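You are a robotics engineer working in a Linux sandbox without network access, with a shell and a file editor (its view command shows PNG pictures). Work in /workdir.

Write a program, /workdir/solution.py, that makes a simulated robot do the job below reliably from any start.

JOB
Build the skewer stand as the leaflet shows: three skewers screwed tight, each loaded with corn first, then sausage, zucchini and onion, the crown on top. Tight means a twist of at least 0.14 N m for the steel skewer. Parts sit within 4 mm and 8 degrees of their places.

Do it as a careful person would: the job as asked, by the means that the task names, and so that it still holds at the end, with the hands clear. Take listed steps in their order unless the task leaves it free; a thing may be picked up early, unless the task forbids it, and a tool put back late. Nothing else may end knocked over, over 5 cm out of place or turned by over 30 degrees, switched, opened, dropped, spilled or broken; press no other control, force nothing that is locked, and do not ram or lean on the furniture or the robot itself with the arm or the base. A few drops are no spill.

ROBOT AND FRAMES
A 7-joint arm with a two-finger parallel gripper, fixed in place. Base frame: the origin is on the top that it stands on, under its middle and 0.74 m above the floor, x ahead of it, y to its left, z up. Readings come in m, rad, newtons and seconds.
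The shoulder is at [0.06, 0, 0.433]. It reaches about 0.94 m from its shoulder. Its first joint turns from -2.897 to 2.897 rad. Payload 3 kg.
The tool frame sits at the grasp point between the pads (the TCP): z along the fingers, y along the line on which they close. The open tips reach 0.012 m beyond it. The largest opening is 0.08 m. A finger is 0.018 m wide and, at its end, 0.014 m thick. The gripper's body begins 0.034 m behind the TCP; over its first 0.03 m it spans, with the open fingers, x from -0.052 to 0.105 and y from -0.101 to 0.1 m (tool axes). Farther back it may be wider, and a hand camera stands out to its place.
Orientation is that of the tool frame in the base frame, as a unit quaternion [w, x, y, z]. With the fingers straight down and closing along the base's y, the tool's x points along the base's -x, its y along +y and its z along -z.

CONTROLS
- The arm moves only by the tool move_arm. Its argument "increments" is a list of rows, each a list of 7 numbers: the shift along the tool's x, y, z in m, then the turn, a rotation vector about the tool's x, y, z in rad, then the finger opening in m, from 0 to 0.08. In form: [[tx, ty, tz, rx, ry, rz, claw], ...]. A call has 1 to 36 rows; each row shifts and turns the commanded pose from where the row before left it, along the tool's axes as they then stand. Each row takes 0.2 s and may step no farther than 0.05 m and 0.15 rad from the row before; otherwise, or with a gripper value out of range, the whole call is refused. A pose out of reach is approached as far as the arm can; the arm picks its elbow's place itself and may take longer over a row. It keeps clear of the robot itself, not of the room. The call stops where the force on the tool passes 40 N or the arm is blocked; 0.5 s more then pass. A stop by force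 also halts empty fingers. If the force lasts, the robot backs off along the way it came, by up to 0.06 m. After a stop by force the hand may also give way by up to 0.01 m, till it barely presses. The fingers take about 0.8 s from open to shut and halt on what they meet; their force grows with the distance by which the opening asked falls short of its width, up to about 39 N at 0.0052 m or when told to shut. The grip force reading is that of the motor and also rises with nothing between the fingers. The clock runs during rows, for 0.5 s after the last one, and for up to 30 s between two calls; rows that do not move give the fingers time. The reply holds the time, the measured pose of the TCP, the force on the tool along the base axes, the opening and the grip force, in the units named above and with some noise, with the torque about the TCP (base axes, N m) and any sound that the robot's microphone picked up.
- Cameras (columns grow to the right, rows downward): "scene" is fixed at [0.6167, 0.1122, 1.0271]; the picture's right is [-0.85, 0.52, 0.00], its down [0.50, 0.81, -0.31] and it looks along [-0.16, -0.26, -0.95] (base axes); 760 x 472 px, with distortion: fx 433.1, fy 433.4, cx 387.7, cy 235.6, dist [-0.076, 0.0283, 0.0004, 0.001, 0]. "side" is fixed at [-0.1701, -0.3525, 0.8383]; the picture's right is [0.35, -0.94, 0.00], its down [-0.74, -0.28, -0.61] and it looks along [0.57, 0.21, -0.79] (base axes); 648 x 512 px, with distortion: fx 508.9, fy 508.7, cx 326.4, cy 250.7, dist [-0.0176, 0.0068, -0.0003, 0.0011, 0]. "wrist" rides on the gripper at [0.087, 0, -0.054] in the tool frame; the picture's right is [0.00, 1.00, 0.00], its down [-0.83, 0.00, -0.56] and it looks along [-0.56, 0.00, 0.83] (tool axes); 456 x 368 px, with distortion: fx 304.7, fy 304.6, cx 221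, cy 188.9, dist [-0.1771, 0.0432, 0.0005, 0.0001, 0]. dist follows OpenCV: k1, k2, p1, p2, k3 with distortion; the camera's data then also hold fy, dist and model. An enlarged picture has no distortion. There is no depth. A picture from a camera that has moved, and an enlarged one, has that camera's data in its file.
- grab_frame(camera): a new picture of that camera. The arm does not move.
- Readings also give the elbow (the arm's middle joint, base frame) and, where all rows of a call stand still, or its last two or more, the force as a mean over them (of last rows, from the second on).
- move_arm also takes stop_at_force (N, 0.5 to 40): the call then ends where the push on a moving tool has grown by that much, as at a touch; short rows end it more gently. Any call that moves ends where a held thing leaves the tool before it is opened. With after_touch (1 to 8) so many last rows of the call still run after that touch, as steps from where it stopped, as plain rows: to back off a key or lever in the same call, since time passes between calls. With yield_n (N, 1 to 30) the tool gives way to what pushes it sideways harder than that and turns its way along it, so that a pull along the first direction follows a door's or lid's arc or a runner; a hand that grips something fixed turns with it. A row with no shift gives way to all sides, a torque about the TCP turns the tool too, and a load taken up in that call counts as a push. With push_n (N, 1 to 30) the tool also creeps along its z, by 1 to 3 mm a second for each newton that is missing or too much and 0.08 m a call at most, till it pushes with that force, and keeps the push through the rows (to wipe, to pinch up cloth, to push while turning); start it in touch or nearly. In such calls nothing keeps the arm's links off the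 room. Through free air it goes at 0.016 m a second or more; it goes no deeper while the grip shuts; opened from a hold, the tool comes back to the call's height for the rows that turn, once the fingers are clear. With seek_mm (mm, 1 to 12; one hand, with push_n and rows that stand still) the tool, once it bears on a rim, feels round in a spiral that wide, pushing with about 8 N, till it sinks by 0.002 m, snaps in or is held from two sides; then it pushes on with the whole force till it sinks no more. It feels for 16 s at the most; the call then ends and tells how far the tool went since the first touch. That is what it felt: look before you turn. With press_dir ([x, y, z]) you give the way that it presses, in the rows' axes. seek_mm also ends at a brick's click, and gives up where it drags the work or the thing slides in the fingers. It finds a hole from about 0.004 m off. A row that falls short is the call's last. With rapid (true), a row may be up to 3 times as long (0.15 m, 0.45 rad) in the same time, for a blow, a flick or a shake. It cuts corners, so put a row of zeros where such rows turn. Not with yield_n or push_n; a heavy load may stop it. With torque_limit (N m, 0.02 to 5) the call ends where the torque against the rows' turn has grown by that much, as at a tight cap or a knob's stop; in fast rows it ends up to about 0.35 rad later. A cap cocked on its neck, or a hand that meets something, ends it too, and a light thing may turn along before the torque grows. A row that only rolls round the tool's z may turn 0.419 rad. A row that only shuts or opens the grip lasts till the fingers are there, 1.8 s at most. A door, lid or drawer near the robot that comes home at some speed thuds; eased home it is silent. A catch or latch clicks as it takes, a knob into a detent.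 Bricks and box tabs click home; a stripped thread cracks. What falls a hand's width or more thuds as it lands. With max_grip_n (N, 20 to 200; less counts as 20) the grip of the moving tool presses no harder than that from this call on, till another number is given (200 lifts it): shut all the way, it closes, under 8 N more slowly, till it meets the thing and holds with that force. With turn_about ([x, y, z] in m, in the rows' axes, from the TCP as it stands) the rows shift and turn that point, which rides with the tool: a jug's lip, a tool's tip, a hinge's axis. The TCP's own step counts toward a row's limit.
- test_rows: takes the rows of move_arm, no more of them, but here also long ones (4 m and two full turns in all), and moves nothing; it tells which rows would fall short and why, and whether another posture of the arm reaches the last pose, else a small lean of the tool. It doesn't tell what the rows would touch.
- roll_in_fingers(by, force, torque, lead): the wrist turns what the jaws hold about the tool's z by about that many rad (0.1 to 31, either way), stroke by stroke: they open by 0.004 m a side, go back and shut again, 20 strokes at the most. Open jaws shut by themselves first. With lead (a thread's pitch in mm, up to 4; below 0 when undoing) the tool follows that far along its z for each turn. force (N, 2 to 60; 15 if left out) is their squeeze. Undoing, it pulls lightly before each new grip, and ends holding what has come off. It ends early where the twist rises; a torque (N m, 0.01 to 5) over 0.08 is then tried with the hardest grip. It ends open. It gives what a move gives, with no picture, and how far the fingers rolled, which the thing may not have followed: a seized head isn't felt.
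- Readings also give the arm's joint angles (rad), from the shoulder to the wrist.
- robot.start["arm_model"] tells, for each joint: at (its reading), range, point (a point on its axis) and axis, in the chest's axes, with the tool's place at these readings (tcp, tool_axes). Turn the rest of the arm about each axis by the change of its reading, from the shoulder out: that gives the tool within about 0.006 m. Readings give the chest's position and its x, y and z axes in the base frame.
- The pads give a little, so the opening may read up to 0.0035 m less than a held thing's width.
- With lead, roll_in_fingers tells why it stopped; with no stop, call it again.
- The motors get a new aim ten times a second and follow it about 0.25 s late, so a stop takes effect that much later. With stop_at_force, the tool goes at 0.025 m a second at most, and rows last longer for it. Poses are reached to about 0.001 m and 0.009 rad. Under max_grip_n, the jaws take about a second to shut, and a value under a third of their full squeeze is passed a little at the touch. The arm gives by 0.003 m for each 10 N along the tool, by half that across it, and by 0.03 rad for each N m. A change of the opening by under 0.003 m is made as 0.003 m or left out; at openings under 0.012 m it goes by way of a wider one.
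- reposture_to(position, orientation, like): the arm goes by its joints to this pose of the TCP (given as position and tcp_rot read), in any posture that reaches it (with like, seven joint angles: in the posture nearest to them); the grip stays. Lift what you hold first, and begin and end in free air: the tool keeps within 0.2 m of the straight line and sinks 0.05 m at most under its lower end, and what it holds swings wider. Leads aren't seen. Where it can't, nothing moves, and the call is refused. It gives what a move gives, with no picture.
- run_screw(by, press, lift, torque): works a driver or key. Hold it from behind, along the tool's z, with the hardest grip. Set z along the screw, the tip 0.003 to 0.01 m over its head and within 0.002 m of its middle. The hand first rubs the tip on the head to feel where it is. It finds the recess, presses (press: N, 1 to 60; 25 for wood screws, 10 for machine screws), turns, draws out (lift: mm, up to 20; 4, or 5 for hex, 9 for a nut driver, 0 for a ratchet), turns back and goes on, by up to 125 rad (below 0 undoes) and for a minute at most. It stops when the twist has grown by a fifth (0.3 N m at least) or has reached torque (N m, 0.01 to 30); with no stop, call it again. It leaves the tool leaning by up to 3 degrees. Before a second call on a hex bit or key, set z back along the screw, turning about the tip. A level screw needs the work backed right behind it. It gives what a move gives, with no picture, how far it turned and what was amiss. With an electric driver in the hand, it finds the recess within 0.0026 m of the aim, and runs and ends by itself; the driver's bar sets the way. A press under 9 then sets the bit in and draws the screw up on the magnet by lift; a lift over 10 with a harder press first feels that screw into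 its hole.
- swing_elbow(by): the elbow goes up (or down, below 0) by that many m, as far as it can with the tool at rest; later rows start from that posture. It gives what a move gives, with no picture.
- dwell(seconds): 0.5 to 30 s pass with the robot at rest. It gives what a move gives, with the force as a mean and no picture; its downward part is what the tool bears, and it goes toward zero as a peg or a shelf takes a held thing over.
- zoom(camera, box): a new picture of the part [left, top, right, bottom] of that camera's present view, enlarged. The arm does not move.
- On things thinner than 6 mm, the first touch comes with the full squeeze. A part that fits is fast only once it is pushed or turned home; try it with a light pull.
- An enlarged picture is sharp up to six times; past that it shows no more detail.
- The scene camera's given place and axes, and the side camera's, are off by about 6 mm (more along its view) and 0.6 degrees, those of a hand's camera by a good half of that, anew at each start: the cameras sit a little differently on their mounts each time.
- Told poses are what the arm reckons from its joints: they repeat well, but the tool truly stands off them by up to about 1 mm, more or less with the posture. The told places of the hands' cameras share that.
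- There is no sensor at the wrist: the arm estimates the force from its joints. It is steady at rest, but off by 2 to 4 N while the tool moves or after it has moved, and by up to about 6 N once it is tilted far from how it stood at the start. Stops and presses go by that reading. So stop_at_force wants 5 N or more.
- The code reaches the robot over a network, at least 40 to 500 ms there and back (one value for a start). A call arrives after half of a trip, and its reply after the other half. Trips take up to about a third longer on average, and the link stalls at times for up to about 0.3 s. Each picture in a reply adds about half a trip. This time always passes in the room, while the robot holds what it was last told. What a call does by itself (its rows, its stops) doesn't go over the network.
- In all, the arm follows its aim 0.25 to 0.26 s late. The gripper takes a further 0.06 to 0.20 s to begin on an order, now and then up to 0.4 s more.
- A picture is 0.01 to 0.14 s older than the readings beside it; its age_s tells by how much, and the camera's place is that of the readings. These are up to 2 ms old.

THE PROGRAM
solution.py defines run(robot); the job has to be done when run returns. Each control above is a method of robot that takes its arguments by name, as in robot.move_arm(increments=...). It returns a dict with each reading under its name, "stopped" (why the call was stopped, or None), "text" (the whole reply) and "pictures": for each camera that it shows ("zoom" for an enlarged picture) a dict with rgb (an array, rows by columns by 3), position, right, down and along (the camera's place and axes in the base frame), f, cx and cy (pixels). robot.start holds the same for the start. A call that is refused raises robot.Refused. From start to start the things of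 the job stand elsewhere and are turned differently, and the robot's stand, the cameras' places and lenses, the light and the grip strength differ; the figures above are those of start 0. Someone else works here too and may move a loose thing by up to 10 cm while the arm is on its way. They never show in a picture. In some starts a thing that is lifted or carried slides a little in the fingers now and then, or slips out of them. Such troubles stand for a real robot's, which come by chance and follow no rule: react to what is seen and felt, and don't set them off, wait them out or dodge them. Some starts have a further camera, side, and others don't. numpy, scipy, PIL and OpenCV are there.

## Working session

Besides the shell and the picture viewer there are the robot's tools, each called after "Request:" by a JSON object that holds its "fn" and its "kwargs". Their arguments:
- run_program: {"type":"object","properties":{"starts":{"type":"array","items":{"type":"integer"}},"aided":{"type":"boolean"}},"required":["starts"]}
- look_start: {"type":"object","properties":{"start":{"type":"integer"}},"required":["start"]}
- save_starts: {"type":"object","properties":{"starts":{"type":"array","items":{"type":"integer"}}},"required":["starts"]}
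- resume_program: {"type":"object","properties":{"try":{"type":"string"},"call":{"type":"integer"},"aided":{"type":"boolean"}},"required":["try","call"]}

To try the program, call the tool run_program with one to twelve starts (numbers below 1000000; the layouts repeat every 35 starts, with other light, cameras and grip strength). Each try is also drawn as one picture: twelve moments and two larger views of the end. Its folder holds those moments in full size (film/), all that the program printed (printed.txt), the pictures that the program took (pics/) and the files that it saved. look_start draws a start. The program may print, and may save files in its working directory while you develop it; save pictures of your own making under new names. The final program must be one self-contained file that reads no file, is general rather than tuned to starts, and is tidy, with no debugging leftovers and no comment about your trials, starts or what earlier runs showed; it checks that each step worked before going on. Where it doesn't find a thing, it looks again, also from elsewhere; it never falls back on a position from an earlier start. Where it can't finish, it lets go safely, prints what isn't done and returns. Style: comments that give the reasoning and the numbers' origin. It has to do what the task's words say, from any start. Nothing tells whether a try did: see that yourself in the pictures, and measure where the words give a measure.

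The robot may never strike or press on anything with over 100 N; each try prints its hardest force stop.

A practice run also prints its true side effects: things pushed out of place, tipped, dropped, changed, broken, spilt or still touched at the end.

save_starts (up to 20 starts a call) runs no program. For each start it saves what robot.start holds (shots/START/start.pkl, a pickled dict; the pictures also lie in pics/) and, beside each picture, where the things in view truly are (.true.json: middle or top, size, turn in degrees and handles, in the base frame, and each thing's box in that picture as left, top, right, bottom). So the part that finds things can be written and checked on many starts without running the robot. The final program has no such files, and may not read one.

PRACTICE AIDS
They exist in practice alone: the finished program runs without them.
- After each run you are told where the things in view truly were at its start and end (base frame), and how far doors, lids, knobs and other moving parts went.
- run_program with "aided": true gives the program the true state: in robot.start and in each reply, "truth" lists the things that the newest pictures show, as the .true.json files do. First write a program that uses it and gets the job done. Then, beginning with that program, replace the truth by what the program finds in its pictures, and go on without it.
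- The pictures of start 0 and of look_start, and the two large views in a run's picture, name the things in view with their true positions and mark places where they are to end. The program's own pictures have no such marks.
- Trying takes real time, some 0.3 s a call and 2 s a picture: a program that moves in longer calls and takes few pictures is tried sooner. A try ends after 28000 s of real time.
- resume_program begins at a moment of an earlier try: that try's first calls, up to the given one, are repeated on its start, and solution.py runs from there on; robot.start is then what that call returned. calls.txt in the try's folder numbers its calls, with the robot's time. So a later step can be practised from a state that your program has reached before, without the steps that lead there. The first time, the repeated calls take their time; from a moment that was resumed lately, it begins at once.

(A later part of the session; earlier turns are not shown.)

```bash
cd /workdir && cat src/k_job.py && cat src/i_scout.py
```

```text
# -------------------------------------------------------------------------------------------- the job

TRIES = 8  # for each step
LEAD = 0.001  # the thread's pitch
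# A skewer is seated after three turns, and it follows the fingers to within 4 %. Much more would do
# harm: a seated rod rolls between the pads and drags the pan along.
SPIN = 3.18 * TURN
TIGHT = 0.14  # N m, as the job asks
WRENCH_GRIP = 30  # N; on a foot that gives about 0.3 N m, and more would twist the pan round
STROKES = (1, 1, 1, 5 / 6, 4 / 6, 3 / 6)  # on a foot, as shares of the longest


class Builder(Handler):
    """The leaflet's steps. Each can be begun again after a setback."""

    def __init__(self, robot):
        super().__init__(robot)
        self.to_spin = 0.0  # how far the newest skewer has yet to be turned by its rod

    def steps(self):
        steps = {"find the parts": self.survey, "make room round the pan": self.draw_pan}
        for index in range(3):
            steps[f"screw on skewer {index + 1}"] = partial(self.screw_on, index)
            steps[f"tighten skewer {index + 1}"] = partial(self.tighten, index)
        for kind, index in product(FOODS, range(3)):
            steps[f"put {kind} on skewer {index + 1}"] = partial(self.load, kind, index)
        return {**steps, "put the crown on": partial(self.load, "crown", 2)}

    def persist(self, name, step, recover):
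        """Do a step, recovering and trying again after each setback; returns whether it is done."""
        for attempt in range(TRIES):
            try:
                if attempt:
                    recover()
                step()
                return True
            except (Setback, self.robot.Refused) as why:
                print(f"Try {attempt + 1} to {name} failed: {why}")
        return False

    def fetch(self, kind, puts):
        """Take the part of this kind that is surest and, of equals, most in the way: nearest to the pan."""
        def rank(part):
            return apart(part.spot, self.layout.pan[:3, 3]) - 2 * part.belief + 0.3 * part.misses

        self.unwind()
        self.find(kind, 1)
        parts = [part for part in self.layout.loose if part.kind == kind]
        if not parts:
            raise Setback(f"no {kind} is to be seen")
        self.take(min(parts, key=rank), puts)

    def draw_pan(self):
        """Draw the pan forward a little if it stands so near the leaflet that a foot could not be turned."""
        plans = self.layout.plan_draw(self.arm.tool)
        if plans:
            plan = self.reach_down(plans, "a stud")
            self.arm.grip(0.0)
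            self.layout.pan = shifted(self.layout.pan, plan.work)
            self.way_out = backed(plan.path, plan.work, 1)
            self.move(self.way_out[:1], stop_at_force=3 * TOUCH)
            self.arm.grip(plan.opening)
            self.withdraw()
            self.follow_pan(moved=True)

    def turning(self, index, start, angle, step=0.14, lead=0.0):
        """Poses that turn the hand clockwise about a stud, sinking by lead for each turn."""
        stud = self.layout.stud(index)
        return [stud @ pose(-lead * turned / TURN * UP, -turned * UP) @ inverse(stud) @ start
                for turned in np.linspace(0, angle, 2 + int(angle / step))[1:]]

    def set_on(self, index):
        """Set a skewer on its stud. Returns the plan for turning it, with the fingers still on its rod."""
        _, self.layout.order = self.layout.best_order(self.layout.pan)
        self.fetch("skewer", partial(self.layout.plan_strokes, index))
        plan = self.first_in_reach(self.layout.plan_strokes(index, self.held), "screw the skewer on")
        # The aim lies below the thread's start, so that a touch ends the way down.
        down = plan._replace(path=np.array([shifted(plan.path[0], -0.004 * UP), plan.path[-1]]))
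        self.lower_onto(down, (THREAD_START + STUD_TOP) / 2)
        self.held, self.to_spin = None, SPIN
        self.layout.stacks[index].append("skewer")
        return plan

    def screw_on(self, index):
        """Spin a skewer down by its rod, stroke by stroke."""
        if self.layout.stacks[index]:
            plan = self.reach_down(self.layout.plan_strokes(index), "the rod")
        else:
            plan = self.set_on(index)
        start = self.arm.tool
        self.way_out = descents(start[None], HOVER - start[2, 3])[0]
        strokes = max(1, int(np.ceil(self.to_spin / plan.work)))
        angle = self.to_spin / strokes
        # Each stroke returns the way it went, so the fingers find the rod where they left it; at
        # both ends two rows give them time. Only an upright hand turns quickly without straying.
        poses = [start, *self.turning(index, start, angle, 0.3 if tilt(start) > np.pi - 0.05 else 0.14, LEAD)]
        there, back = poses + poses[-1:] * 2, poses[::-1] + poses[:1] * 2
        rows = self.arm.rows(there + back, start, [0.0] * len(there) + [plan.opening] * len(back))
        self.arm.opening = plan.opening
        for _ in range(strokes):
            if not self.arm.send(rows, rapid=True):
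                raise Setback(self.arm.reading["stopped"])
            self.to_spin -= angle
        self.withdraw()

    def wrench(self, index, start, angle, opening):
        """Grip a skewer's foot, turn it, let go and turn back. Returns the twist at the stroke's end.

        The torque reading wanders by 0.1 N m with every move, but by only half that as the fingers
        open, so the twist is taken to be what drops then.
        """
        self.arm.grip(0.0, max_grip_n=WRENCH_GRIP)
        if abs(self.arm.reading["opening"] - 2 * FOOT_RADIUS) > 0.004:
            raise Setback("the skewer's foot is not between the fingers")
        there = self.turning(index, start, angle)
        self.move(there)
        loaded = self.arm.reading["wrist_torque"][2]
        self.arm.grip(opening)
        twist = loaded - self.arm.reading["wrist_torque"][2]
        self.move(there[-2::-1] + [start])
        return twist

    def tighten(self, index):
        """The thin rod slips before it is tight, so the last 25 degrees are turned by the foot.

        The pads bite on it only once in 30 degrees, and best in a brisk stroke. So three strokes sweep
        more than that; the others end earlier, to feel the twist in a bite. A low reading is a reason
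        to tighten again, but it is too unsure to leave the stand unfinished for it.
        """
        layout, twist = self.layout, TIGHT
        for _ in range(3):
            if twist < TIGHT / 2:  # it hardly resists, so it may not be down yet
                self.to_spin = SPIN / 2
                self.screw_on(index)
            self.unwind()
            self.follow_pan()
            if not layout.plan_tighten(index):  # the nearest loose part is in the way
                self.take(min(layout.likely(), key=lambda part: apart(part.spot, layout.pan[:3, 3])))
                self.set_down()
            plan = self.reach_down(layout.plan_tighten(index), "the foot")
            start = self.arm.tool
            twists = [self.wrench(index, start, share * plan.work, plan.opening) for share in STROKES]
            twist = np.mean(sorted(twists)[-2:])
            self.withdraw()
            self.follow_pan()
            if twist >= TIGHT + 0.03:  # the two highest of six noisy readings overstate it by so much
                return
        print(f"Skewer {index + 1} was turned till the pads slipped; the twist felt like {twist:.2f} N m.")

    def load(self, kind, index):
        """Thread a slice, or the crown, over the tips. It slides the rest of the way by its weight."""
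        layout, stack = self.layout, self.layout.stacks[index]

        def puts(held):
            return layout.plan_load(held, index, self.arm.tool)

        if kind not in stack:
            self.fetch(kind, puts)
            self.lower_onto(self.first_in_reach(puts(self.held), f"put the {kind} on"), TIPS - ABOVE)
            self.let_go()
            stack.append(kind)
            self.withdraw()
        self.arm.grip(WIDE_OPEN)
        if not self.in_place(Part(kind, layout.home(kind, index))):
            # It may only be hidden. It has gone astray if there is a loose one too many.
            self.find(kind, layout.missing(kind) + 1)
            if self.knows({kind: layout.missing(kind) + 1}):
                stack.remove(kind)
                raise Setback(f"the {kind} is not on the stand")
            print(f"The {kind} went on, but could not be seen in its place.")

    def stand_clear(self):
        """Leave the hand empty and high over the table."""
        self.get_free()
        if self.held:
            self.set_down()
        if self.layout:
            self.travel(self.aloft(0.4, 0.4))


def run(robot):
    builder = Builder(robot)
    left = builder.steps()
    try:
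        for name, step in list(left.items()):
            if not builder.persist(name, step, builder.recover):
                break
            del left[name]
    finally:
        builder.persist("take the hand away", builder.stand_clear, builder.get_free)
        print(f"Not done: {', '.join(left)}." if left else "The stand is built.")


# ------------------------------------------------------------------------------------- finding things

# How far the hand camera may sit from its told place, by the robot's description; most along its view.
SEAT_DOUBT = np.array([0.003, 0.003, 0.007, 0.006, 0.006, 0.006])


class Setback(Exception):
    """A step went wrong in a way that another try may mend."""


class Scout:
    """Finds the room, the pan and the parts, and keeps track of them."""

    def __init__(self, robot):
        self.robot, self.arm, self.camera = robot, Arm(robot), Camera(robot.start)
        self.layout, self.held, self.surveyed = None, None, False
        self.way_out = []  # poses from the present work up to where the hand may travel
        self.mirages = []  # places where the fingers found nothing of a part that seemed to lie there

    def look(self):
        picture = self.robot.grab_frame(camera="wrist")["pictures"]["wrist"]
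        return View(picture, self.camera, self.arm.reading["opening"])

    def move(self, poses, **options):
        if not self.arm.follow(list(poses), **options):
            if self.layout:
                self.layout.bumps.append(self.arm.tool)
            raise Setback(self.arm.reading["stopped"])

    def route_to(self, goal):
        return self.layout.route(self.arm.tool, goal, self.arm.reading["opening"], self.held)

    def travel(self, goal):
        route = self.route_to(goal)
        if route.gap < LEAST:
            raise Setback("there is no clear way")
        self.move(route.path, rest=2)
        self.arm.lift_elbow()

    def withdraw(self):
        """Go up by the way that was planned, from its nearest pose on."""
        way, self.way_out = list(self.way_out), []
        if way:
            nearest = np.argmin([np.linalg.norm(tool[:3, 3] - self.arm.tool[:3, 3]) for tool in way])
            self.move(way[min(nearest + 1, len(way) - 1):])

    def aloft(self, radius, height):
        """An easy, upright pose at the hand's present bearing."""
        now = polar(self.arm.tool)
        return from_polar(now.bearing, radius, height, np.clip(now.twist, -0.5, 1.0))

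    def unwind(self):
        """Turn a wound arm back, so high that it may sink by 0.05 on the way, as its description says.

        Where the robot finds no way to, it does farther out, where the upper arm stands upright.
        """
        height = 0.42 if self.held else 0.36
        for goal in (self.aloft(0.4, height), self.aloft(0.53, height)):
            if self.arm.winding > 1.0 and self.layout.gaps(goal[None, None], WIDE_OPEN)[0] > ENOUGH:
                self.travel(goal)
                with suppress(self.robot.Refused):
                    self.arm.swing_to(goal)

    def survey(self):
        """Look all round from high up, where nothing stands, then closer where needed."""
        self.camera = Camera(self.robot.start)
        start = polar(self.arm.tool)
        self.move(arc(self.arm.tool, from_polar(start.bearing, 0.36, 0.42, start.twist)))
        views = []
        for angle in np.linspace(1, -1, 7) * np.copysign(TURN / 4, start.bearing):
            self.arm.swing_to(from_polar(angle, 0.35, 0.48, 0, lean_y=0.33))
            views.append(self.look())
        self.camera.wood = wood_colour(views)
        self.layout = Planner(find_room(views))
        self.find_pan(views)
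        around = self.circle_pan(HOVER)
        self.fit_pan(around, SEAT_DOUBT)
        views += around
        self.layout.room = find_room(views)  # better, now that the camera's seat is known
        for view in views:
            self.notice(view)
        list(self.search(NEEDED))
        # With all tall parts known, the hand can go low. Views from two heights fix the seat's depth.
        self.fit_pan(around + self.circle_pan(0.1), SEAT_DOUBT)
        self.camera.doubt, self.surveyed = 0.002, True

    def looks_at(self, points):
        """A view of each of these places that can be seen, and each from somewhere else."""
        eyes = []
        for point in points:
            tool = self.layout.vantage(point, eyes)
            self.unwind()
            if tool is not None and self.layout.route(self.arm.tool, tool, WIDE_OPEN, self.held).gap > LEAST:
                self.travel(tool)
                view = self.look()
                eyes.append(view.eye)
                yield view

    def looks_round(self, first=()):
        """Views of some places and then of the whole table, twice over. Each covers about 0.4 by 0.5."""
        room = self.layout.room
        grid = place(room.corner, list(product((0.15, 0.4, 0.65), (0.15, 0.45, 0.72), [0.0])))
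        start = first[0] if first else room.corner[:3, 3]
        return self.looks_at([*first, *sorted(grid[room.distance(grid) > 0], key=partial(apart, start))] * 2)

    def find_pan(self, views):
        """Find the pan roughly: in these views, or else by looking round."""
        for batch in chain([views], ([view] for view in self.looks_round())):
            found = [one for view in batch for one in spot(view, "pan", *view.footprint(), least=0.4)
                     if self.layout.room.shows(view.eye, one.pose[:3, 3], 0.05)]
            if found:
                self.layout.pan = max(found, key=lambda one: one.score).pose
                return
        raise Setback("the pan is nowhere to be seen")

    def circle_pan(self, height, count=4, bare=True):
        """Views of the pan from up to four sides; bare ones leave out what stands on it."""
        middle, now = self.layout.pan[:3, 3], polar(self.arm.tool).twist
        radius = max(apart(middle, SHOULDER), 0.33)  # the arm cannot hold the hand upright any nearer
        twists = sorted((-1.0, 0.3, 1.6, 2.9), key=lambda twist: abs(twist - now))[:count]
        views = []
        for twist in sorted(twists, reverse=bool(now > np.mean(twists))):
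            path = descents(from_polar(bearing(middle), radius, height, twist)[None], max(HOVER - height, 0))
            if self.layout.gaps(path, WIDE_OPEN, self.held)[0] > ENOUGH:
                self.travel(path[0, -1])
                self.way_out = path[0]
                self.move(path[0, :1], rest=2)
                views.append(self.hide_known(self.look()) if bare else self.look())
                self.withdraw()
        return views

    def fit_pan(self, views, seat_doubt=FIXED):
        """Measure the pan in several views. The camera's true seat is the one with which they agree."""
        if not views:
            raise Setback("the hand cannot get over the pan")
        pan = self.layout.pan
        for shift, reach, share in ((0.004, 0.015, 1), (0.0013, 0.003, 0.6)):
            doubt = (shift, shift, 0, 0, 0, 10 * shift)  # the handle's end lies 0.1 from the middle
            pan, support, _ = fit(pan_shape, pan, views, doubt, reach, share * seat_doubt)
        if support < 0.65:
            raise Setback("the pan is not where it was")
        self.layout.pan = pan

    def follow_pan(self, moved=False):
        """The pan is loose: measure it anew after work on it, and search for it if it has gone."""
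        height = HOVER + (GRIPS[self.held.kind].height if self.held else 0)
        if not moved:
            views = self.circle_pan(height, 2)
            with suppress(Setback):
                self.fit_pan(views)
                return
        self.find_pan([self.look()])
        self.fit_pan(self.circle_pan(height))

    def locate_pan(self, view):
        """Measure the pan anew in a view taken from where the hand is about to work."""
        self.hide_known(view)
        found = likelier(*(fit(pan_shape, self.layout.pan, [view], (shift, shift, 0, 0, 0, turn), 3 * shift)
                           for shift, turn in ((0.001, 0.005), (0.003, 0.03))))
        if found.count < 40:  # less than a quarter of its outline is in sight
            return
        if found.support < 0.6:
            raise Setback("the pan is not where it was")
        self.layout.pan = found.pose

    def watch_pan(self, view):
        """The hand must not go down beside a stand that someone has moved."""
        middle = self.layout.pan[:3, 3]
        found = spot(view, "pan", middle, 0.22, least=0.5)
        if found and apart(found[0].pose[:3, 3], middle) > 0.015:
            raise Setback("the pan is not where it was")

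    def hide_known(self, view, also=()):
        """Leave what stands on the pan, what the hand holds and some other parts out of a view."""
        held = [Part(self.held.kind, view.tool @ self.held.pose)] if self.held else []
        for part in [*self.layout.built(), *held, *also]:
            hide_part(view, part.kind, part.pose)
        return view

    def plain_sight(self, view, part):
        """Whether a view must show a part, if that is where it is thought to be."""
        top = place(part.pose, top_of(part.kind) * UP)
        steep = unit(view.eye - top) @ part.pose[:3, 2] > 0.75
        whole = view.tones(circle(0.028, 0, 12, top)).seen.all()
        return steep and whole and self.layout.room.in_line(view.eye, top)

    def plausible(self, view, kind, top):
        """Whether a loose part can be where a view shows the like of its top."""
        room = self.layout.room
        ring = any(apart(top, crown.spot) < STUD_CIRCLE + 0.008 for crown in self.sure_of("crown"))
        if kind == "skewer" and (ring or not room.shows_steel(top)):  # the crown's rings look like a foot
            return False
        return room.shows(view.eye, top) and apart(top, self.layout.pan[:3, 3]) > PAN_RADIUS

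    def notice(self, view):
        """Bring the list of loose parts up to date with a view; a near one counts more than a far one."""
        self.hide_known(view)
        found = [(kind, one) for kind in NEEDED for one in spot(view, kind, *view.footprint())]
        confirmed = []
        # The corn's pale core looks like a zucchini, so corn wins where both are seen in one place.
        for kind, one in sorted(found, key=lambda entry: (entry[0] != "corn", -entry[1].score)):
            top = place(one.pose, top_of(kind) * UP)
            if self.plausible(view, kind, top) and all(apart(top, other.spot) >= 0.02 for other in confirmed):
                there = [part for part in self.layout.loose if apart(part.spot, top) < 0.02]
                corn = [part for part in there if (part.kind, kind) == ("corn", "zucchini")]
                confirmed += corn or [self.credit(kind, one, np.linalg.norm(view.eye - top), there)]
        for part in self.layout.loose:
            if part not in confirmed and self.plain_sight(view, part):
                part.belief -= SURE * ramp(np.linalg.norm(view.eye - part.spot), 0.7, 0.35)
        self.layout.loose = [part for part in self.layout.loose if part.belief > 0]

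    def credit(self, kind, sighting, distance, there):
        """Count a sighting for a part of its kind, and against the others thought to be there."""
        part = next((part for part in there if part.kind == kind), None)
        if part is None:
            part = Part(kind, sighting.pose, 0.0)
            self.layout.loose.append(part)
        moved = distance < 0.4 and apart(part.spot, sighting.pose[:3, 3]) > 0.008
        if distance < part.seen_from or moved:
            part.pose, part.seen_from = self.layout.room.rests(kind, sighting.pose)[0], distance
        gain = 1.5 * (sighting.score - 0.3) * ramp(distance, 1.1, 0.4)
        for other in {part, *there}:
            other.belief = min(1.0, other.belief + (gain if other is part else -gain))
        return part

    def sure_of(self, kind):
        return [part for part in self.layout.loose
                if part.kind == kind and part.belief >= SURE and part.misses < 2]

    def knows(self, wanted):
        return all(len(self.sure_of(kind)) >= count for kind, count in wanted.items())

    def search(self, wanted, first=()):
        """Look round till so many loose parts of each kind are known; yields the views."""
        doubtful = [part.spot for part in self.layout.likely() if part.kind in wanted and part.belief < SURE]
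        views = self.looks_round([*first, *doubtful])
        while not self.knows(wanted) and (view := next(views, None)):
            self.notice(view)
            yield view

    def search_fallen(self, kind, count, first):
        """Search till so many loose parts of a kind are known, or return the first that is found down.

        The search may take such a one for upright, so all that it newly finds is examined too. A place
        where the fingers have twice found nothing is passed over.
        """
        cleared = [part.spot for part in self.sure_of(kind)]
        cleared += [one for one, other in combinations(self.mirages, 2) if apart(one, other) < 0.03]
        for view in self.search({kind: count}, first):
            if kind == "crown":  # it is too wide and low to topple
                continue
            self.hide_known(view, [part for part in self.layout.loose if part.belief >= SURE])
            upright = [part.spot + top_of(kind) / 2 * UP for part in self.sure_of(kind)]
            for middle in upright + spot_askew(view, kind, self.layout.room):
                if all(apart(middle, other) > 0.03 for other in cleared):
                    cleared.append(middle)
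                    if fallen := self.examine(kind, middle):
                        return fallen
        return None

    def examine(self, kind, middle):
        """The part of this kind that three views show about here, if it is down or lies in the pan."""
        views = list(self.looks_at([middle] * 3))
        for view in views:
            self.notice(view)
        if len(views) < 2:
            return None
        here = [part for part in self.sure_of(kind) if apart(part.spot, middle) < 0.03]
        others = [part for part in self.layout.loose if part.belief >= SURE and part not in here]
        frame = fallen_pose(kind, middle, [self.hide_known(view, others) for view in views], self.layout.room)
        if frame is not None and here and tilt(frame) < 0.35:  # on the board's edge a slice leans by 0.25
            return None
        self.layout.loose = [part for part in self.layout.loose if part not in here]
        return None if frame is None else Part(kind, frame)

    def locate(self, part, views):
        """Measure a part's pose exactly; returns whether the last view bears it out."""
        room, shape = self.layout.room, SHAPES[part.kind]
        rise, lean = (0.002, 0.08) if part.kind in FOODS else (0, 0)  # a slice may be propped up
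        yaw = 0.05 if part.kind == "crown" else 0
        top = pose(place(part.pose, top_of(part.kind) * UP), part.pose[:3, :3])
        found = max((fit(shape, guess, views, (0.003, 0.003, rise, lean, lean, yaw), 0.01)
                     for guess in [*room.rests(part.kind, top), part.pose]), key=lambda one: one.support)
        if tilt(found.pose) < 0.07:  # then it lies flat, and its height is known
            found = fit(shape, room.flat(found.pose), views, (0.0015, 0.0015, 0, 0, 0, yaw / 4), 0.003)
        last = fit(shape, found.pose, views[-1:], FIXED, 0.0)
        if last.support < 0.33 or last.count < 24:
            return False
        part.pose, part.seen_from = found.pose, 0.0
        return True

    def in_place(self, part):
        """Whether a part on the stand is seen within the job's 0.004 of its place, from any side."""
        def seen(view):
            found = fit(SHAPES[part.kind], part.pose, [view], (0.0006, 0.0006, 0.004, 0.02, 0.02, 0), 0.004)
            return found.support > 0.6 and found.count >= 24 and abs(found.pose - part.pose)[2, 3] < 0.004

        return seen(self.look()) or any(map(seen, self.circle_pan(HOVER + 0.03, bare=False)))
```

```bash
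cd /workdir && cat src/b_sizes.py src/f_world.py src/g_arm.py
```

```text
# ----------------------------------------------------------------------------------- sizes and colours

# From the robot's description: the shoulder, and the hand camera's place and axis in the tool frame.
SHOULDER = np.array([0.06, 0.0, 0.433])
EYE, EYE_AXIS = (0.087, 0, -0.054), (-0.56, 0, 0.83)
FINGERS_DOWN = pose(turn=np.diag([-1.0, 1.0, -1.0]))
WIDE_OPEN = 0.08
PLATE = np.array([[-0.19, -0.13, 0.06], [0.157, 0.217, 0.102]])  # opposite corners of its foot plate

# Every part's own axes start at the middle of its underside, with z up.
PAN_RADIUS, PAN_HEIGHT = 0.0848, 0.0193
HANDLE_END, HANDLE_SIDE = 0.1074, 0.022  # the pan's x points along its handle
HANDLE_UNDERSIDE, HANDLE_TOP = 0.015, 0.018
STUD_CIRCLE, STUD_TOP = 0.042, 0.025  # three studs; one is opposite the handle
FOOT_RADIUS, FOOT_HEIGHT = 0.0135, 0.018  # a skewer's threaded foot
ROD_RADIUS, SKEWER_LENGTH = 0.003, 0.156
HOLE_RADIUS = 0.004  # in the slices and in the crown's rings
RING_RADIUS, RING_HEIGHT = 0.0105, 0.004  # the crown's x points to one of its three rings
KNOB_RADIUS, KNOB_TOP = 0.011, 0.034

Colour = namedtuple("Colour", "warm pink")  # ranges of View.tones, from light to shade
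Food = namedtuple("Food", "radius height face cut skin")  # face is the radius of the cut face
FOODS = {  # in the order that the job asks for
    "corn": Food(0.023, 0.028, 0.0212,
                 cut=Colour((0.45, 1.5), (-1.5, -0.55)), skin=Colour((0.5, 1.3), (-1.2, -0.55))),
    "sausage": Food(0.016, 0.026, 0.016,
                    cut=Colour((-0.1, 0.1), (0.3, 0.4)), skin=Colour((0.3, 1.2), (0.2, 0.45))),
    "zucchini": Food(0.0215, 0.022, 0.0211,
                     cut=Colour((-0.38, -0.25), (-0.19, -0.11)), skin=Colour((-0.4, 0.3), (-1.5, -0.6))),
    "onion": Food(0.023, 0.024, 0.0217,
                  cut=Colour((-0.6, -0.45), (0.22, 0.3)), skin=Colour((-0.5, 0.05), (0.7, 1.9))),
}

# The table stands in a corner. Its own axes start there: x along the side wall, y along the back
# wall. The leaflet, an A3 card, leans towards the back wall on a narrower prop.
TABLE_DEPTH = 0.795
WORK_WIDTH = 0.92  # beyond it stand the jars and the leaflet of another job
LEAFLET_FROM, LEAFLET_TO, LEAFLET_FOOT = 0.238, 0.661, 0.19
LEAFLET_LEAN, LEAFLET_TOP, OVERHANG = np.radians(30), 0.264, 0.06
BOARD_HEIGHT = 0.009
BOARD = np.array([[0.207, 0.112, -0.01], [0.498, 0.33, BOARD_HEIGHT]])  # the cutting board


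def top_of(kind):
    """Height of the face by which a part is known."""
    return FOODS[kind].height if kind in FOODS else {"skewer": FOOT_HEIGHT, "crown": KNOB_TOP}[kind]


# ------------------------------------------------------------------------------------------ clearance

# Twist is the hand's heading less that of the arm; at 0 the camera is on the robot's side. The arm's
# model allows -119 to 209 degrees, of which 14 at each end are kept in reserve.
TWIST_MIDDLE, TWIST_PLAY = np.radians(45), np.radians(150)
AMPLE = 0.03  # any wider gap is as good as this one


class Box:
    """A block in some frame's axes, with its edges rounded by a radius."""

    def __init__(self, low, high, frame=pose(), rounding=0.0):
        self.pose, self.rounding = frame @ pose(np.add(low, high) / 2), rounding
        self.half = (np.subtract(high, low) / 2 - rounding).clip(0)
        self.corners = place(self.pose, np.unique(self.half * list(product((-1, 1), repeat=3)), axis=0))

    def distance_within(self, points):
        """Distance of points given in the block's own axes; below 0 inside."""
        beyond = abs(points) - self.half
        return np.linalg.norm(beyond.clip(0), axis=-1) + beyond.max(-1).clip(max=0) - self.rounding

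    def distance(self, points):
        return self.distance_within(place(inverse(self.pose), points))

    def rim(self, step):
        """Points round the edge of the top."""
        corners = self.corners[[1, 5, 7, 3, 1]]
        return np.vstack([line(start, end, step) for start, end in zip(corners, corners[1:])])


def hand_boxes(opening):
    """The hand and wrist in tool axes; fingers and body as in the robot's description."""
    boxes = [
        Box((-0.022, -0.102, -0.10), (0.022, 0.102, -0.034), rounding=0.008),  # body
        Box((-0.053, -0.015, -0.083), (-0.02, 0.015, -0.045), rounding=0.003),  # cable socket
        Box((0.02, -0.005, -0.098), (0.085, 0.005, -0.071)),  # camera stalk
        Box((-0.013,) * 3, (0.013,) * 3, pose((0.094, 0, -0.068), (0, -0.597, 0))),  # camera
        Box((-0.044, -0.044, -0.156), (0.044, 0.044, -0.104), rounding=0.026),  # last link
        Box((-0.03, -0.094, -0.145), (0.03, 0, -0.10), rounding=0.02),  # its grip
        Box((-0.007, 0.03, -0.128), (0.007, 0.098, -0.09), rounding=0.007),  # the cable
        Box((-0.046, -0.046, -0.30), (0.046, 0.046, -0.11), rounding=0.046),  # its motor
    ]
    for side in (pose(), pose(turn=np.pi * UP)):
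        boxes.append(Box((-0.009, opening / 2, -0.012), (0.009, opening / 2 + 0.014, 0.012), side))
        boxes.append(Box((-0.011, opening / 2, -0.037), (0.011, opening / 2 + 0.027, -0.012), side))
    return boxes


def drums(kind):
    """A part as upright cylinders: the middle of each one's underside, its radius and its height."""
    middle = np.zeros(3)
    if kind in FOODS:
        return [(middle, FOODS[kind].radius, FOODS[kind].height)]
    if kind == "skewer":
        return [(middle, FOOT_RADIUS, FOOT_HEIGHT), (middle, ROD_RADIUS, SKEWER_LENGTH)]
    if kind == "pan":
        corners = [(HANDLE_END - 0.01, side * (HANDLE_SIDE - 0.01), 0) for side in (-1, 1)]
        return [(middle, PAN_RADIUS, PAN_HEIGHT),
                *((corner, 0.011, PAN_HEIGHT) for corner in corners),
                *((stud, ROD_RADIUS, STUD_TOP) for stud in -circle(STUD_CIRCLE, 0, 3))]
    return [(middle, KNOB_RADIUS, KNOB_TOP),
            *((ring, RING_RADIUS, RING_HEIGHT) for ring in circle(STUD_CIRCLE, 0, 3)),
            *((arm, 0.007, 2 * RING_HEIGHT) for arm in circle(STUD_CIRCLE / 2, 0, 3))]


def part_boxes(kind, frame):
    return [Box((-radius, -radius, 0), (radius, radius, height), frame @ pose(middle),
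                rounding=min(radius, height) / 2.5) for middle, radius, height in drums(kind)]


@cache
def part_points(kind):
    """Points on a part's surface, 0.012 apart at most, so that no finger fits between."""
    return np.vstack([circle(radius, z, 3 + int(radius / 0.002), middle)
                      for middle, radius, height in drums(kind) for z in line([0], [height], 0.012)[:, 0]])


def hide_part(view, kind, frame):
    """Leave a part out of a view, with 0.002 to spare for the error of its pose."""
    for middle, radius, height in drums(kind):
        rims = [circle(radius + 0.002, z, 12, middle) for z in (-0.001, height + 0.002)]
        view.hide(place(frame, np.vstack(rims)))


class Posture:
    """The arm's posture for each of some tool poses, with the elbow up or swung to the left.

    The lengths are those of the arm's model. The forearm's own axis runs steeper than the line from
    elbow to wrist, by CRANK; the last joint lies OFFSET beside the wrist and HAND behind the TCP.
    """
    UPPER, FORE, CRANK, OFFSET, HAND = 0.3266, 0.3928, 0.212, 0.088, 0.207
    STRETCHED = UPPER + FORE

    def __init__(self, tools, swing=0.0):
        axis = tools[:, :3, 2]
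        behind = tools[:, :3, 3] - self.HAND * axis
        hinge = unit(np.cross(UP, behind - SHOULDER))
        for _ in range(4):  # the wrist's place and its hinge depend on each other
            aside = unit(np.cross(hinge, axis))
            wrist = behind + self.OFFSET * aside
            span = np.linalg.norm(wrist - SHOULDER, axis=1, keepdims=True)
            out, left = (wrist - SHOULDER) / span, unit(np.cross(UP, wrist - SHOULDER))
            above = np.cos(swing) * np.cross(out, left) + np.sin(swing) * left
            left = np.cross(above, out)
            cosine = (span ** 2 + self.FORE ** 2 - self.UPPER ** 2) / (2 * span * self.FORE)
            bend = np.arccos(cosine.clip(-1, 1))
            forearm = np.cos(bend + self.CRANK) * out - np.sin(bend + self.CRANK) * above
            # Where forearm and tool are nearly in line, the elbow gives way instead of the hinge.
            across = np.cross(forearm, axis)
            hinge = unit(across * np.sign(dot(across, left)) + 0.25 * left)
        self.wrist, self.span = wrist, span[:, 0]
        self.wrist_bend = np.arctan2(dot(across, hinge), dot(forearm, axis))[:, 0]
        self.twist = np.arctan2(-dot(tools[:, :3, 0], hinge), dot(tools[:, :3, 0], aside))[:, 0]

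        # The links as balls. The forearm bulges to the left; rather than bend the wrist backward,
        # the arm may roll that bulge round the tool's axis.
        elbow = wrist - self.FORE * (np.cos(bend) * out - np.sin(bend) * above)
        balls = [(wrist - back * forearm + side * hinge, 0.05)
                 for back, side in product((0, 0.08, 0.16), (0, 0.04, 0.08))]
        for roll in np.outer((-1.9, -1.3, -0.65, 0.65, 1.3, 1.9), ramp(self.wrist_bend, 0.15, -0.2)):
            bulge = Rotation.from_rotvec(roll[:, None] * axis).apply(wrist + 0.08 * hinge - behind)
            balls.append((behind + bulge, 0.05))
        balls += [(wrist - back * forearm, 0.065) for back in (0.24, 0.32)]
        balls += [(elbow + side * left, 0.07) for side in (-0.05, 0.05)]
        self.balls = np.stack([centre for centre, _ in balls], 1)
        self.radii = np.array([radius for _, radius in balls])

    def possible(self):
        """Whether the joints allow each pose: their ranges in the model, less a margin."""
        return ((self.span > 0.222) & (self.span < self.STRETCHED - 0.003) & (self.wrist_bend > -0.45)
                & (abs(wrap(self.twist - TWIST_MIDDLE)) < TWIST_PLAY))


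def corner_gaps(distance, tools, boxes):
    """For each tool pose, the least of a distance over the rounded corners of these boxes."""
    corners = np.vstack([box.corners for box in boxes])
    rounding = np.concatenate([np.full(len(box.corners), box.rounding) for box in boxes])
    placed = corners @ tools[:, :3, :3].transpose(0, 2, 1) + tools[:, None, :3, 3]
    return (distance(placed) - rounding).min(1)


def narrowed(gaps, points, tools, boxes):
    """Each tool pose's gap, or the distance from its boxes to these points if that is less."""
    gaps, tree = gaps.copy(), cKDTree(points)
    for box in boxes:
        # Only points that could narrow the gap count, and none where the hand is deep in something.
        frames = tools @ box.pose
        reach = (np.linalg.norm(box.half) + box.rounding + gaps.clip(0)) * (gaps > -0.01)
        near = tree.query_ball_point(frames[:, :3, 3], reach, return_sorted=False)
        owner = np.repeat(np.arange(len(tools)), [len(some) for some in near])
        offset = points[np.fromiter(chain(*near), int)] - frames[owner, :3, 3]
        local = np.einsum("ni,nij->nj", offset, frames[owner, :3, :3])
        np.minimum.at(gaps, owner, box.distance_within(local))
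    return gaps


class Room:
    """What stands fast: blocks, and points on the thin things that could poke the hand's flat sides.

    Each of the three poses gives the table's axes as they fit the walls, the leaflet or the board.
    """

    def __init__(self, corner, leaflet, board):
        slope = pose((LEAFLET_FOOT, 0, 0), (0, -LEAFLET_LEAN, 0))
        length = LEAFLET_TOP / np.cos(LEAFLET_LEAN)
        self.corner, self.board, plate = corner, Box(*BOARD, board), Box(*PLATE)
        card = Box((-0.006, LEAFLET_FROM, 0), (0, LEAFLET_TO, length), leaflet @ slope)
        prop = Box((-0.13, LEAFLET_FROM + OVERHANG, 0), (0, LEAFLET_TO - OVERHANG, length), leaflet @ slope)
        self.screens = [card, prop, plate]
        self.fixtures = [
            card, prop,
            Box((-1, -1, -1), (2, 0, 2), corner),  # side wall
            Box((-1, -1, -1), (-0.005, 2, 2), corner),  # back wall
            Box((-1, 0.3, 0.23), (0.03, 2, 2), corner),  # its window frame
            Box((-0.13, WORK_WIDTH, 0), (0, 2, length), corner @ slope),  # the other leaflet
            Box((0, WORK_WIDTH, 0), (0.52, 2, 0.13), corner),  # the jars
        ]
        self.stand = [plate, Box((-0.085, -0.085, -0.43), (0.085, 0.085, 0.1), pose(SHOULDER), 0.085)]
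        inward, upward = (line([0], [end], 0.01)[:, 0] for end in (OVERHANG, length))
        card_ends = product([-0.002], [*LEAFLET_FROM + inward, *LEAFLET_TO - inward], upward)
        self.points = np.vstack([place(leaflet @ slope, list(card_ends)),
                                 *(plate.rim(0.012) - drop * UP for drop in (0, 0.04))])

    def distance(self, points, blocks=None):
        return np.min([block.distance(points) for block in blocks or self.fixtures + self.stand], 0)

    def headroom(self, points):
        """How far points are above the table or the cutting board."""
        return np.minimum(points[..., 2], self.board.distance(points))

    def past_board(self, points):
        """How far points lie beyond the board's edge, seen from above; below 0 on the board."""
        return (abs(place(inverse(self.board.pose), points)) - self.board.half)[..., :2].max(-1)

    def flat(self, frame):
        """A part's pose, laid flat on the board or, at least half a foot's radius from it, on the table."""
        height = BOARD_HEIGHT * (self.past_board(frame[:3, 3]) < FOOT_RADIUS / 2)
        return pose((*frame[:2, 3], height), heading(frame[:3, 0]) * UP)

    def rests(self, kind, frame):
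        """How a part seen about here may lie, the likeliest first: flat, or propped on the board's edge."""
        below = frame[:3, 3] * [1, 1, 0]
        flat, beyond = self.flat(frame), self.past_board(below)
        if kind not in FOODS or not FOOT_RADIUS / 2 < beyond < FOODS[kind].radius + 0.015:
            return [flat]
        radius, height = FOODS[kind].radius, FOODS[kind].height
        local, inner = place(inverse(self.board.pose), below), self.board.half - 0.01  # its corners are round
        outward = self.board.pose[:3, :3] @ unit((local - local.clip(-inner, inner)) * [1, 1, 0])
        # Propped up, its top face lies about 0.007 farther out than its underside.
        lean = np.arctan(BOARD_HEIGHT / (radius + np.clip(beyond - 0.007, 0, radius)))
        propped = pose(below + np.sin(lean) * (radius * UP - height * outward), lean * np.cross(UP, outward))
        return [propped, flat] if beyond < radius + 0.003 else [flat, propped]

    def in_line(self, eye, point):
        """Whether neither the leaflet nor the plate lies between an eye and a point."""
        return self.distance(line(eye, point, 0.005), self.screens).min() > 0

    def on_table(self, point, margin):
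        x, y, _ = place(inverse(self.corner), point)
        return margin < x < TABLE_DEPTH - margin and margin < y < WORK_WIDTH - margin

    def shows(self, eye, point, margin=0.01):
        """Whether something that an eye seems to see at a point can be a thing on the table."""
        return self.on_table(point, margin) and self.in_line(eye, point)

    def shows_steel(self, points):
        """Steel does not stand out against the cutting board, whose corners look like it."""
        return self.past_board(points) > 0.005

    def above_table(self, tools, boxes):
        """For each tool pose, whether the boxes clear table and board by more than the arm's error."""
        gaps = corner_gaps(self.headroom, tools, boxes).clip(max=0.002)
        return narrowed(gaps, self.board.rim(0.004), tools, boxes) > 0.0015

    def clearance(self, tools, boxes, points):
        """For each tool pose, the least gap from arm and boxes to the room or these points."""
        gaps = corner_gaps(self.distance, tools, boxes).clip(max=AMPLE)
        points = np.vstack([points, self.points])
        tall = cKDTree(points[points[:, 2] > PLATE[1, 2] + 0.001])  # the arm itself never gets lower
        for swing in (-0.15, 0.3):  # on the way down the elbow drifts, mostly to the left
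            arm = Posture(tools, swing)
            to_balls = np.minimum(self.distance(arm.balls, self.fixtures), tall.query(arm.balls)[0])
            gaps = np.minimum(gaps, (to_balls - arm.radii).min(1))
        return narrowed(gaps, points, tools, boxes)


# -------------------------------------------------------------------------------------------- the arm

TOUCH = 6.0  # N; by the robot's description, the force reading is off by up to 4 N in motion
MOST_ROWS = 36
Polar = namedtuple("Polar", "bearing radius height twist lean_x lean_y", defaults=(0, 0))


def bearing(point):
    return heading(point - SHOULDER)


def polar(tool):
    """A tool pose in numbers that follow the arm's joints: round the shoulder, and from fingers down."""
    position, turn = tool[:3, 3], (tool @ FINGERS_DOWN)[:3, :3]
    _, _, z, w = Rotation.from_matrix(turn).as_quat()
    yaw = 2 * np.arctan2(z, w)
    lean = rotation_vector(pose(turn=-yaw * UP)[:3, :3] @ turn)
    twist = wrap(yaw - bearing(position) - TWIST_MIDDLE) + TWIST_MIDDLE
    return Polar(bearing(position), apart(position, SHOULDER), position[2], twist, *lean[:2])


def from_polar(angle, radius, height, twist, lean_x=0.0, lean_y=0.0):
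    """With lean_y above 0 the hand leans away from its camera, which then looks more steeply down."""
    position = SHOULDER * [1, 1, 0] + radius * level(angle) + height * UP
    return pose(position, (angle + twist) * UP) @ pose(turn=(lean_x, lean_y, 0)) @ FINGERS_DOWN


def arc(start, end):
    """Poses from one to another, round the shoulder and within the last joint's range."""
    first, last = polar(start), polar(end)
    change = Polar(*np.subtract(last, first))
    length = np.linalg.norm([change.bearing * max(first.radius, last.radius), change.radius, change.height])
    angle = abs(change.bearing + change.twist) + np.hypot(change.lean_x, change.lean_y)
    count = int(np.ceil(max(length / 0.045, angle / 0.135, 1e-9)))  # nine tenths of what a row allows
    return [from_polar(*numbers) for numbers in np.linspace(first, last, count + 1)[1:]]


def straight(start, end):
    """Poses from one to another, in steps just within what a row allows."""
    shift, turn = end[:3, 3] - start[:3, 3], rotation_vector(end @ inverse(start))
    count = int(np.ceil(max(np.linalg.norm(shift) / 0.049, np.linalg.norm(turn) / 0.148, 1e-9)))
    return [pose(start[:3, 3] + shift * share, pose(turn=turn * share)[:3, :3] @ start[:3, :3])
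            for share in np.linspace(0, 1, count + 1)[1:]]


class Arm:
    """Moves are worked out from the measured pose, so that errors do not add up."""

    def __init__(self, robot):
        self.robot, self.reading = robot, robot.start
        self.opening = min(robot.start["opening"], WIDE_OPEN)  # what the next rows ask of the fingers

    @property
    def tool(self):
        w, x, y, z = self.reading["tcp_rot"]
        return pose(self.reading["position"], Rotation.from_quat([x, y, z, w]).as_matrix())

    def rows(self, poses, start=None, openings=None):
        """The robot rounds each row to four decimals, so each row makes up for those before it."""
        reached, rows = self.tool if start is None else start, []
        for goal, opening in zip(poses, openings or repeat(self.opening)):
            step = inverse(reached) @ goal
            row = np.r_[step[:3, 3], rotation_vector(step), opening].round(4)
            reached = reached @ pose(row[:3], row[3:6])
            rows.append(row.tolist())
        return rows

    def still(self, count):
        return [[0.0] * 6 + [float(self.opening)]] * count

    def send(self, rows, **options):
        """Run rows; returns whether they ran to their end."""
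        for first in range(0, len(rows), MOST_ROWS):
            self.reading = self.robot.move_arm(increments=rows[first:first + MOST_ROWS], **options)
            if self.reading["stopped"]:
                return False
        return True

    def follow(self, poses, rest=0, **options):
        """Go through these poses, then stand for some rows: a picture lags behind the readings."""
        steps = [step for start, end in zip([self.tool, *poses], poses) for step in straight(start, end)]
        return self.send(self.rows(steps) + self.still(rest), **options)

    def steer(self, point, target):
        """Sink by 0.001 at a time, 0.004 at most, bringing a point of the tool over a target.

        The joints stick and slip by about 0.001 of the tool's way, so corrections at rest only hunt
        to and fro. In steady small steps the arm follows to 0.0002.
        """
        for count in range(4):
            off = (target - place(self.tool, point)) * [1, 1, 0]
            if count and np.linalg.norm(off) < 0.0003:
                break
            self.follow([shifted(self.tool, (0.7 if count else 1) * off - 0.001 * UP)])

    def sink(self, depth, gently=0.0):
        """Go straight down, the first stretch in steps of 0.001; returns whether nothing was touched."""
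        stops = [*np.arange(0.001, min(gently, depth), 0.001), depth]
        return self.follow([shifted(self.tool, -stop * UP) for stop in stops], stop_at_force=TOUCH)

    def grip(self, opening, **options):
        self.opening = opening
        self.send(self.still(1), **options)

    def reaches(self, poses):
        """Ask the robot whether it can follow these poses."""
        picks = np.unique(np.linspace(0, len(poses) - 1, MOST_ROWS).astype(int))
        reply = self.robot.test_rows(increments=self.rows([poses[k] for k in picks]))
        return "every row is in reach" in reply["text"]

    @property
    def winding(self):
        """How far the upper arm has rolled, or the forearm beyond the 1 rad that leaning sideways takes."""
        upper, fore = np.abs(self.reading["joint angles"])[[2, 4]]
        return max(upper, fore - 1.0)

    def lift_elbow(self):
        """The arm picks its elbow's place itself, but the plans reckon with an elbow that is up.

        Once the arm is wound by nearly a quarter turn, lifting would wind it further.
        """
        out = unit(Posture(self.tool[None]).wrist[0] - SHOULDER)
        left, elbow = unit(np.cross(UP, out)), self.reading["elbow"] - SHOULDER
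        if abs(np.arctan2(elbow @ left, elbow @ np.cross(out, left))) > 0.2 and self.winding < 1.4:
            self.reading = self.robot.swing_elbow(by=0.1)

    def swing_to(self, goal):
        """Go by the joints into the posture with the elbow straight above the forearm.

        On long sweeps by rows the elbow drifts aside, towards the post of the robot's stand. The
        joint angles of that posture come from the arm's model.
        """
        x, y, z, w = Rotation.from_matrix(goal[:3, :3]).as_quat().tolist()
        angle, radius, _, twist, _, _ = map(float, polar(goal))
        self.reading = self.robot.reposture_to(position=goal[:3, 3].tolist(), orientation=[w, x, y, z],
                                               like=[angle, 3 * (radius - 0.52), 0.0, 2.3, 0.0, 1.2, -twist])
        self.send(self.still(1))
```

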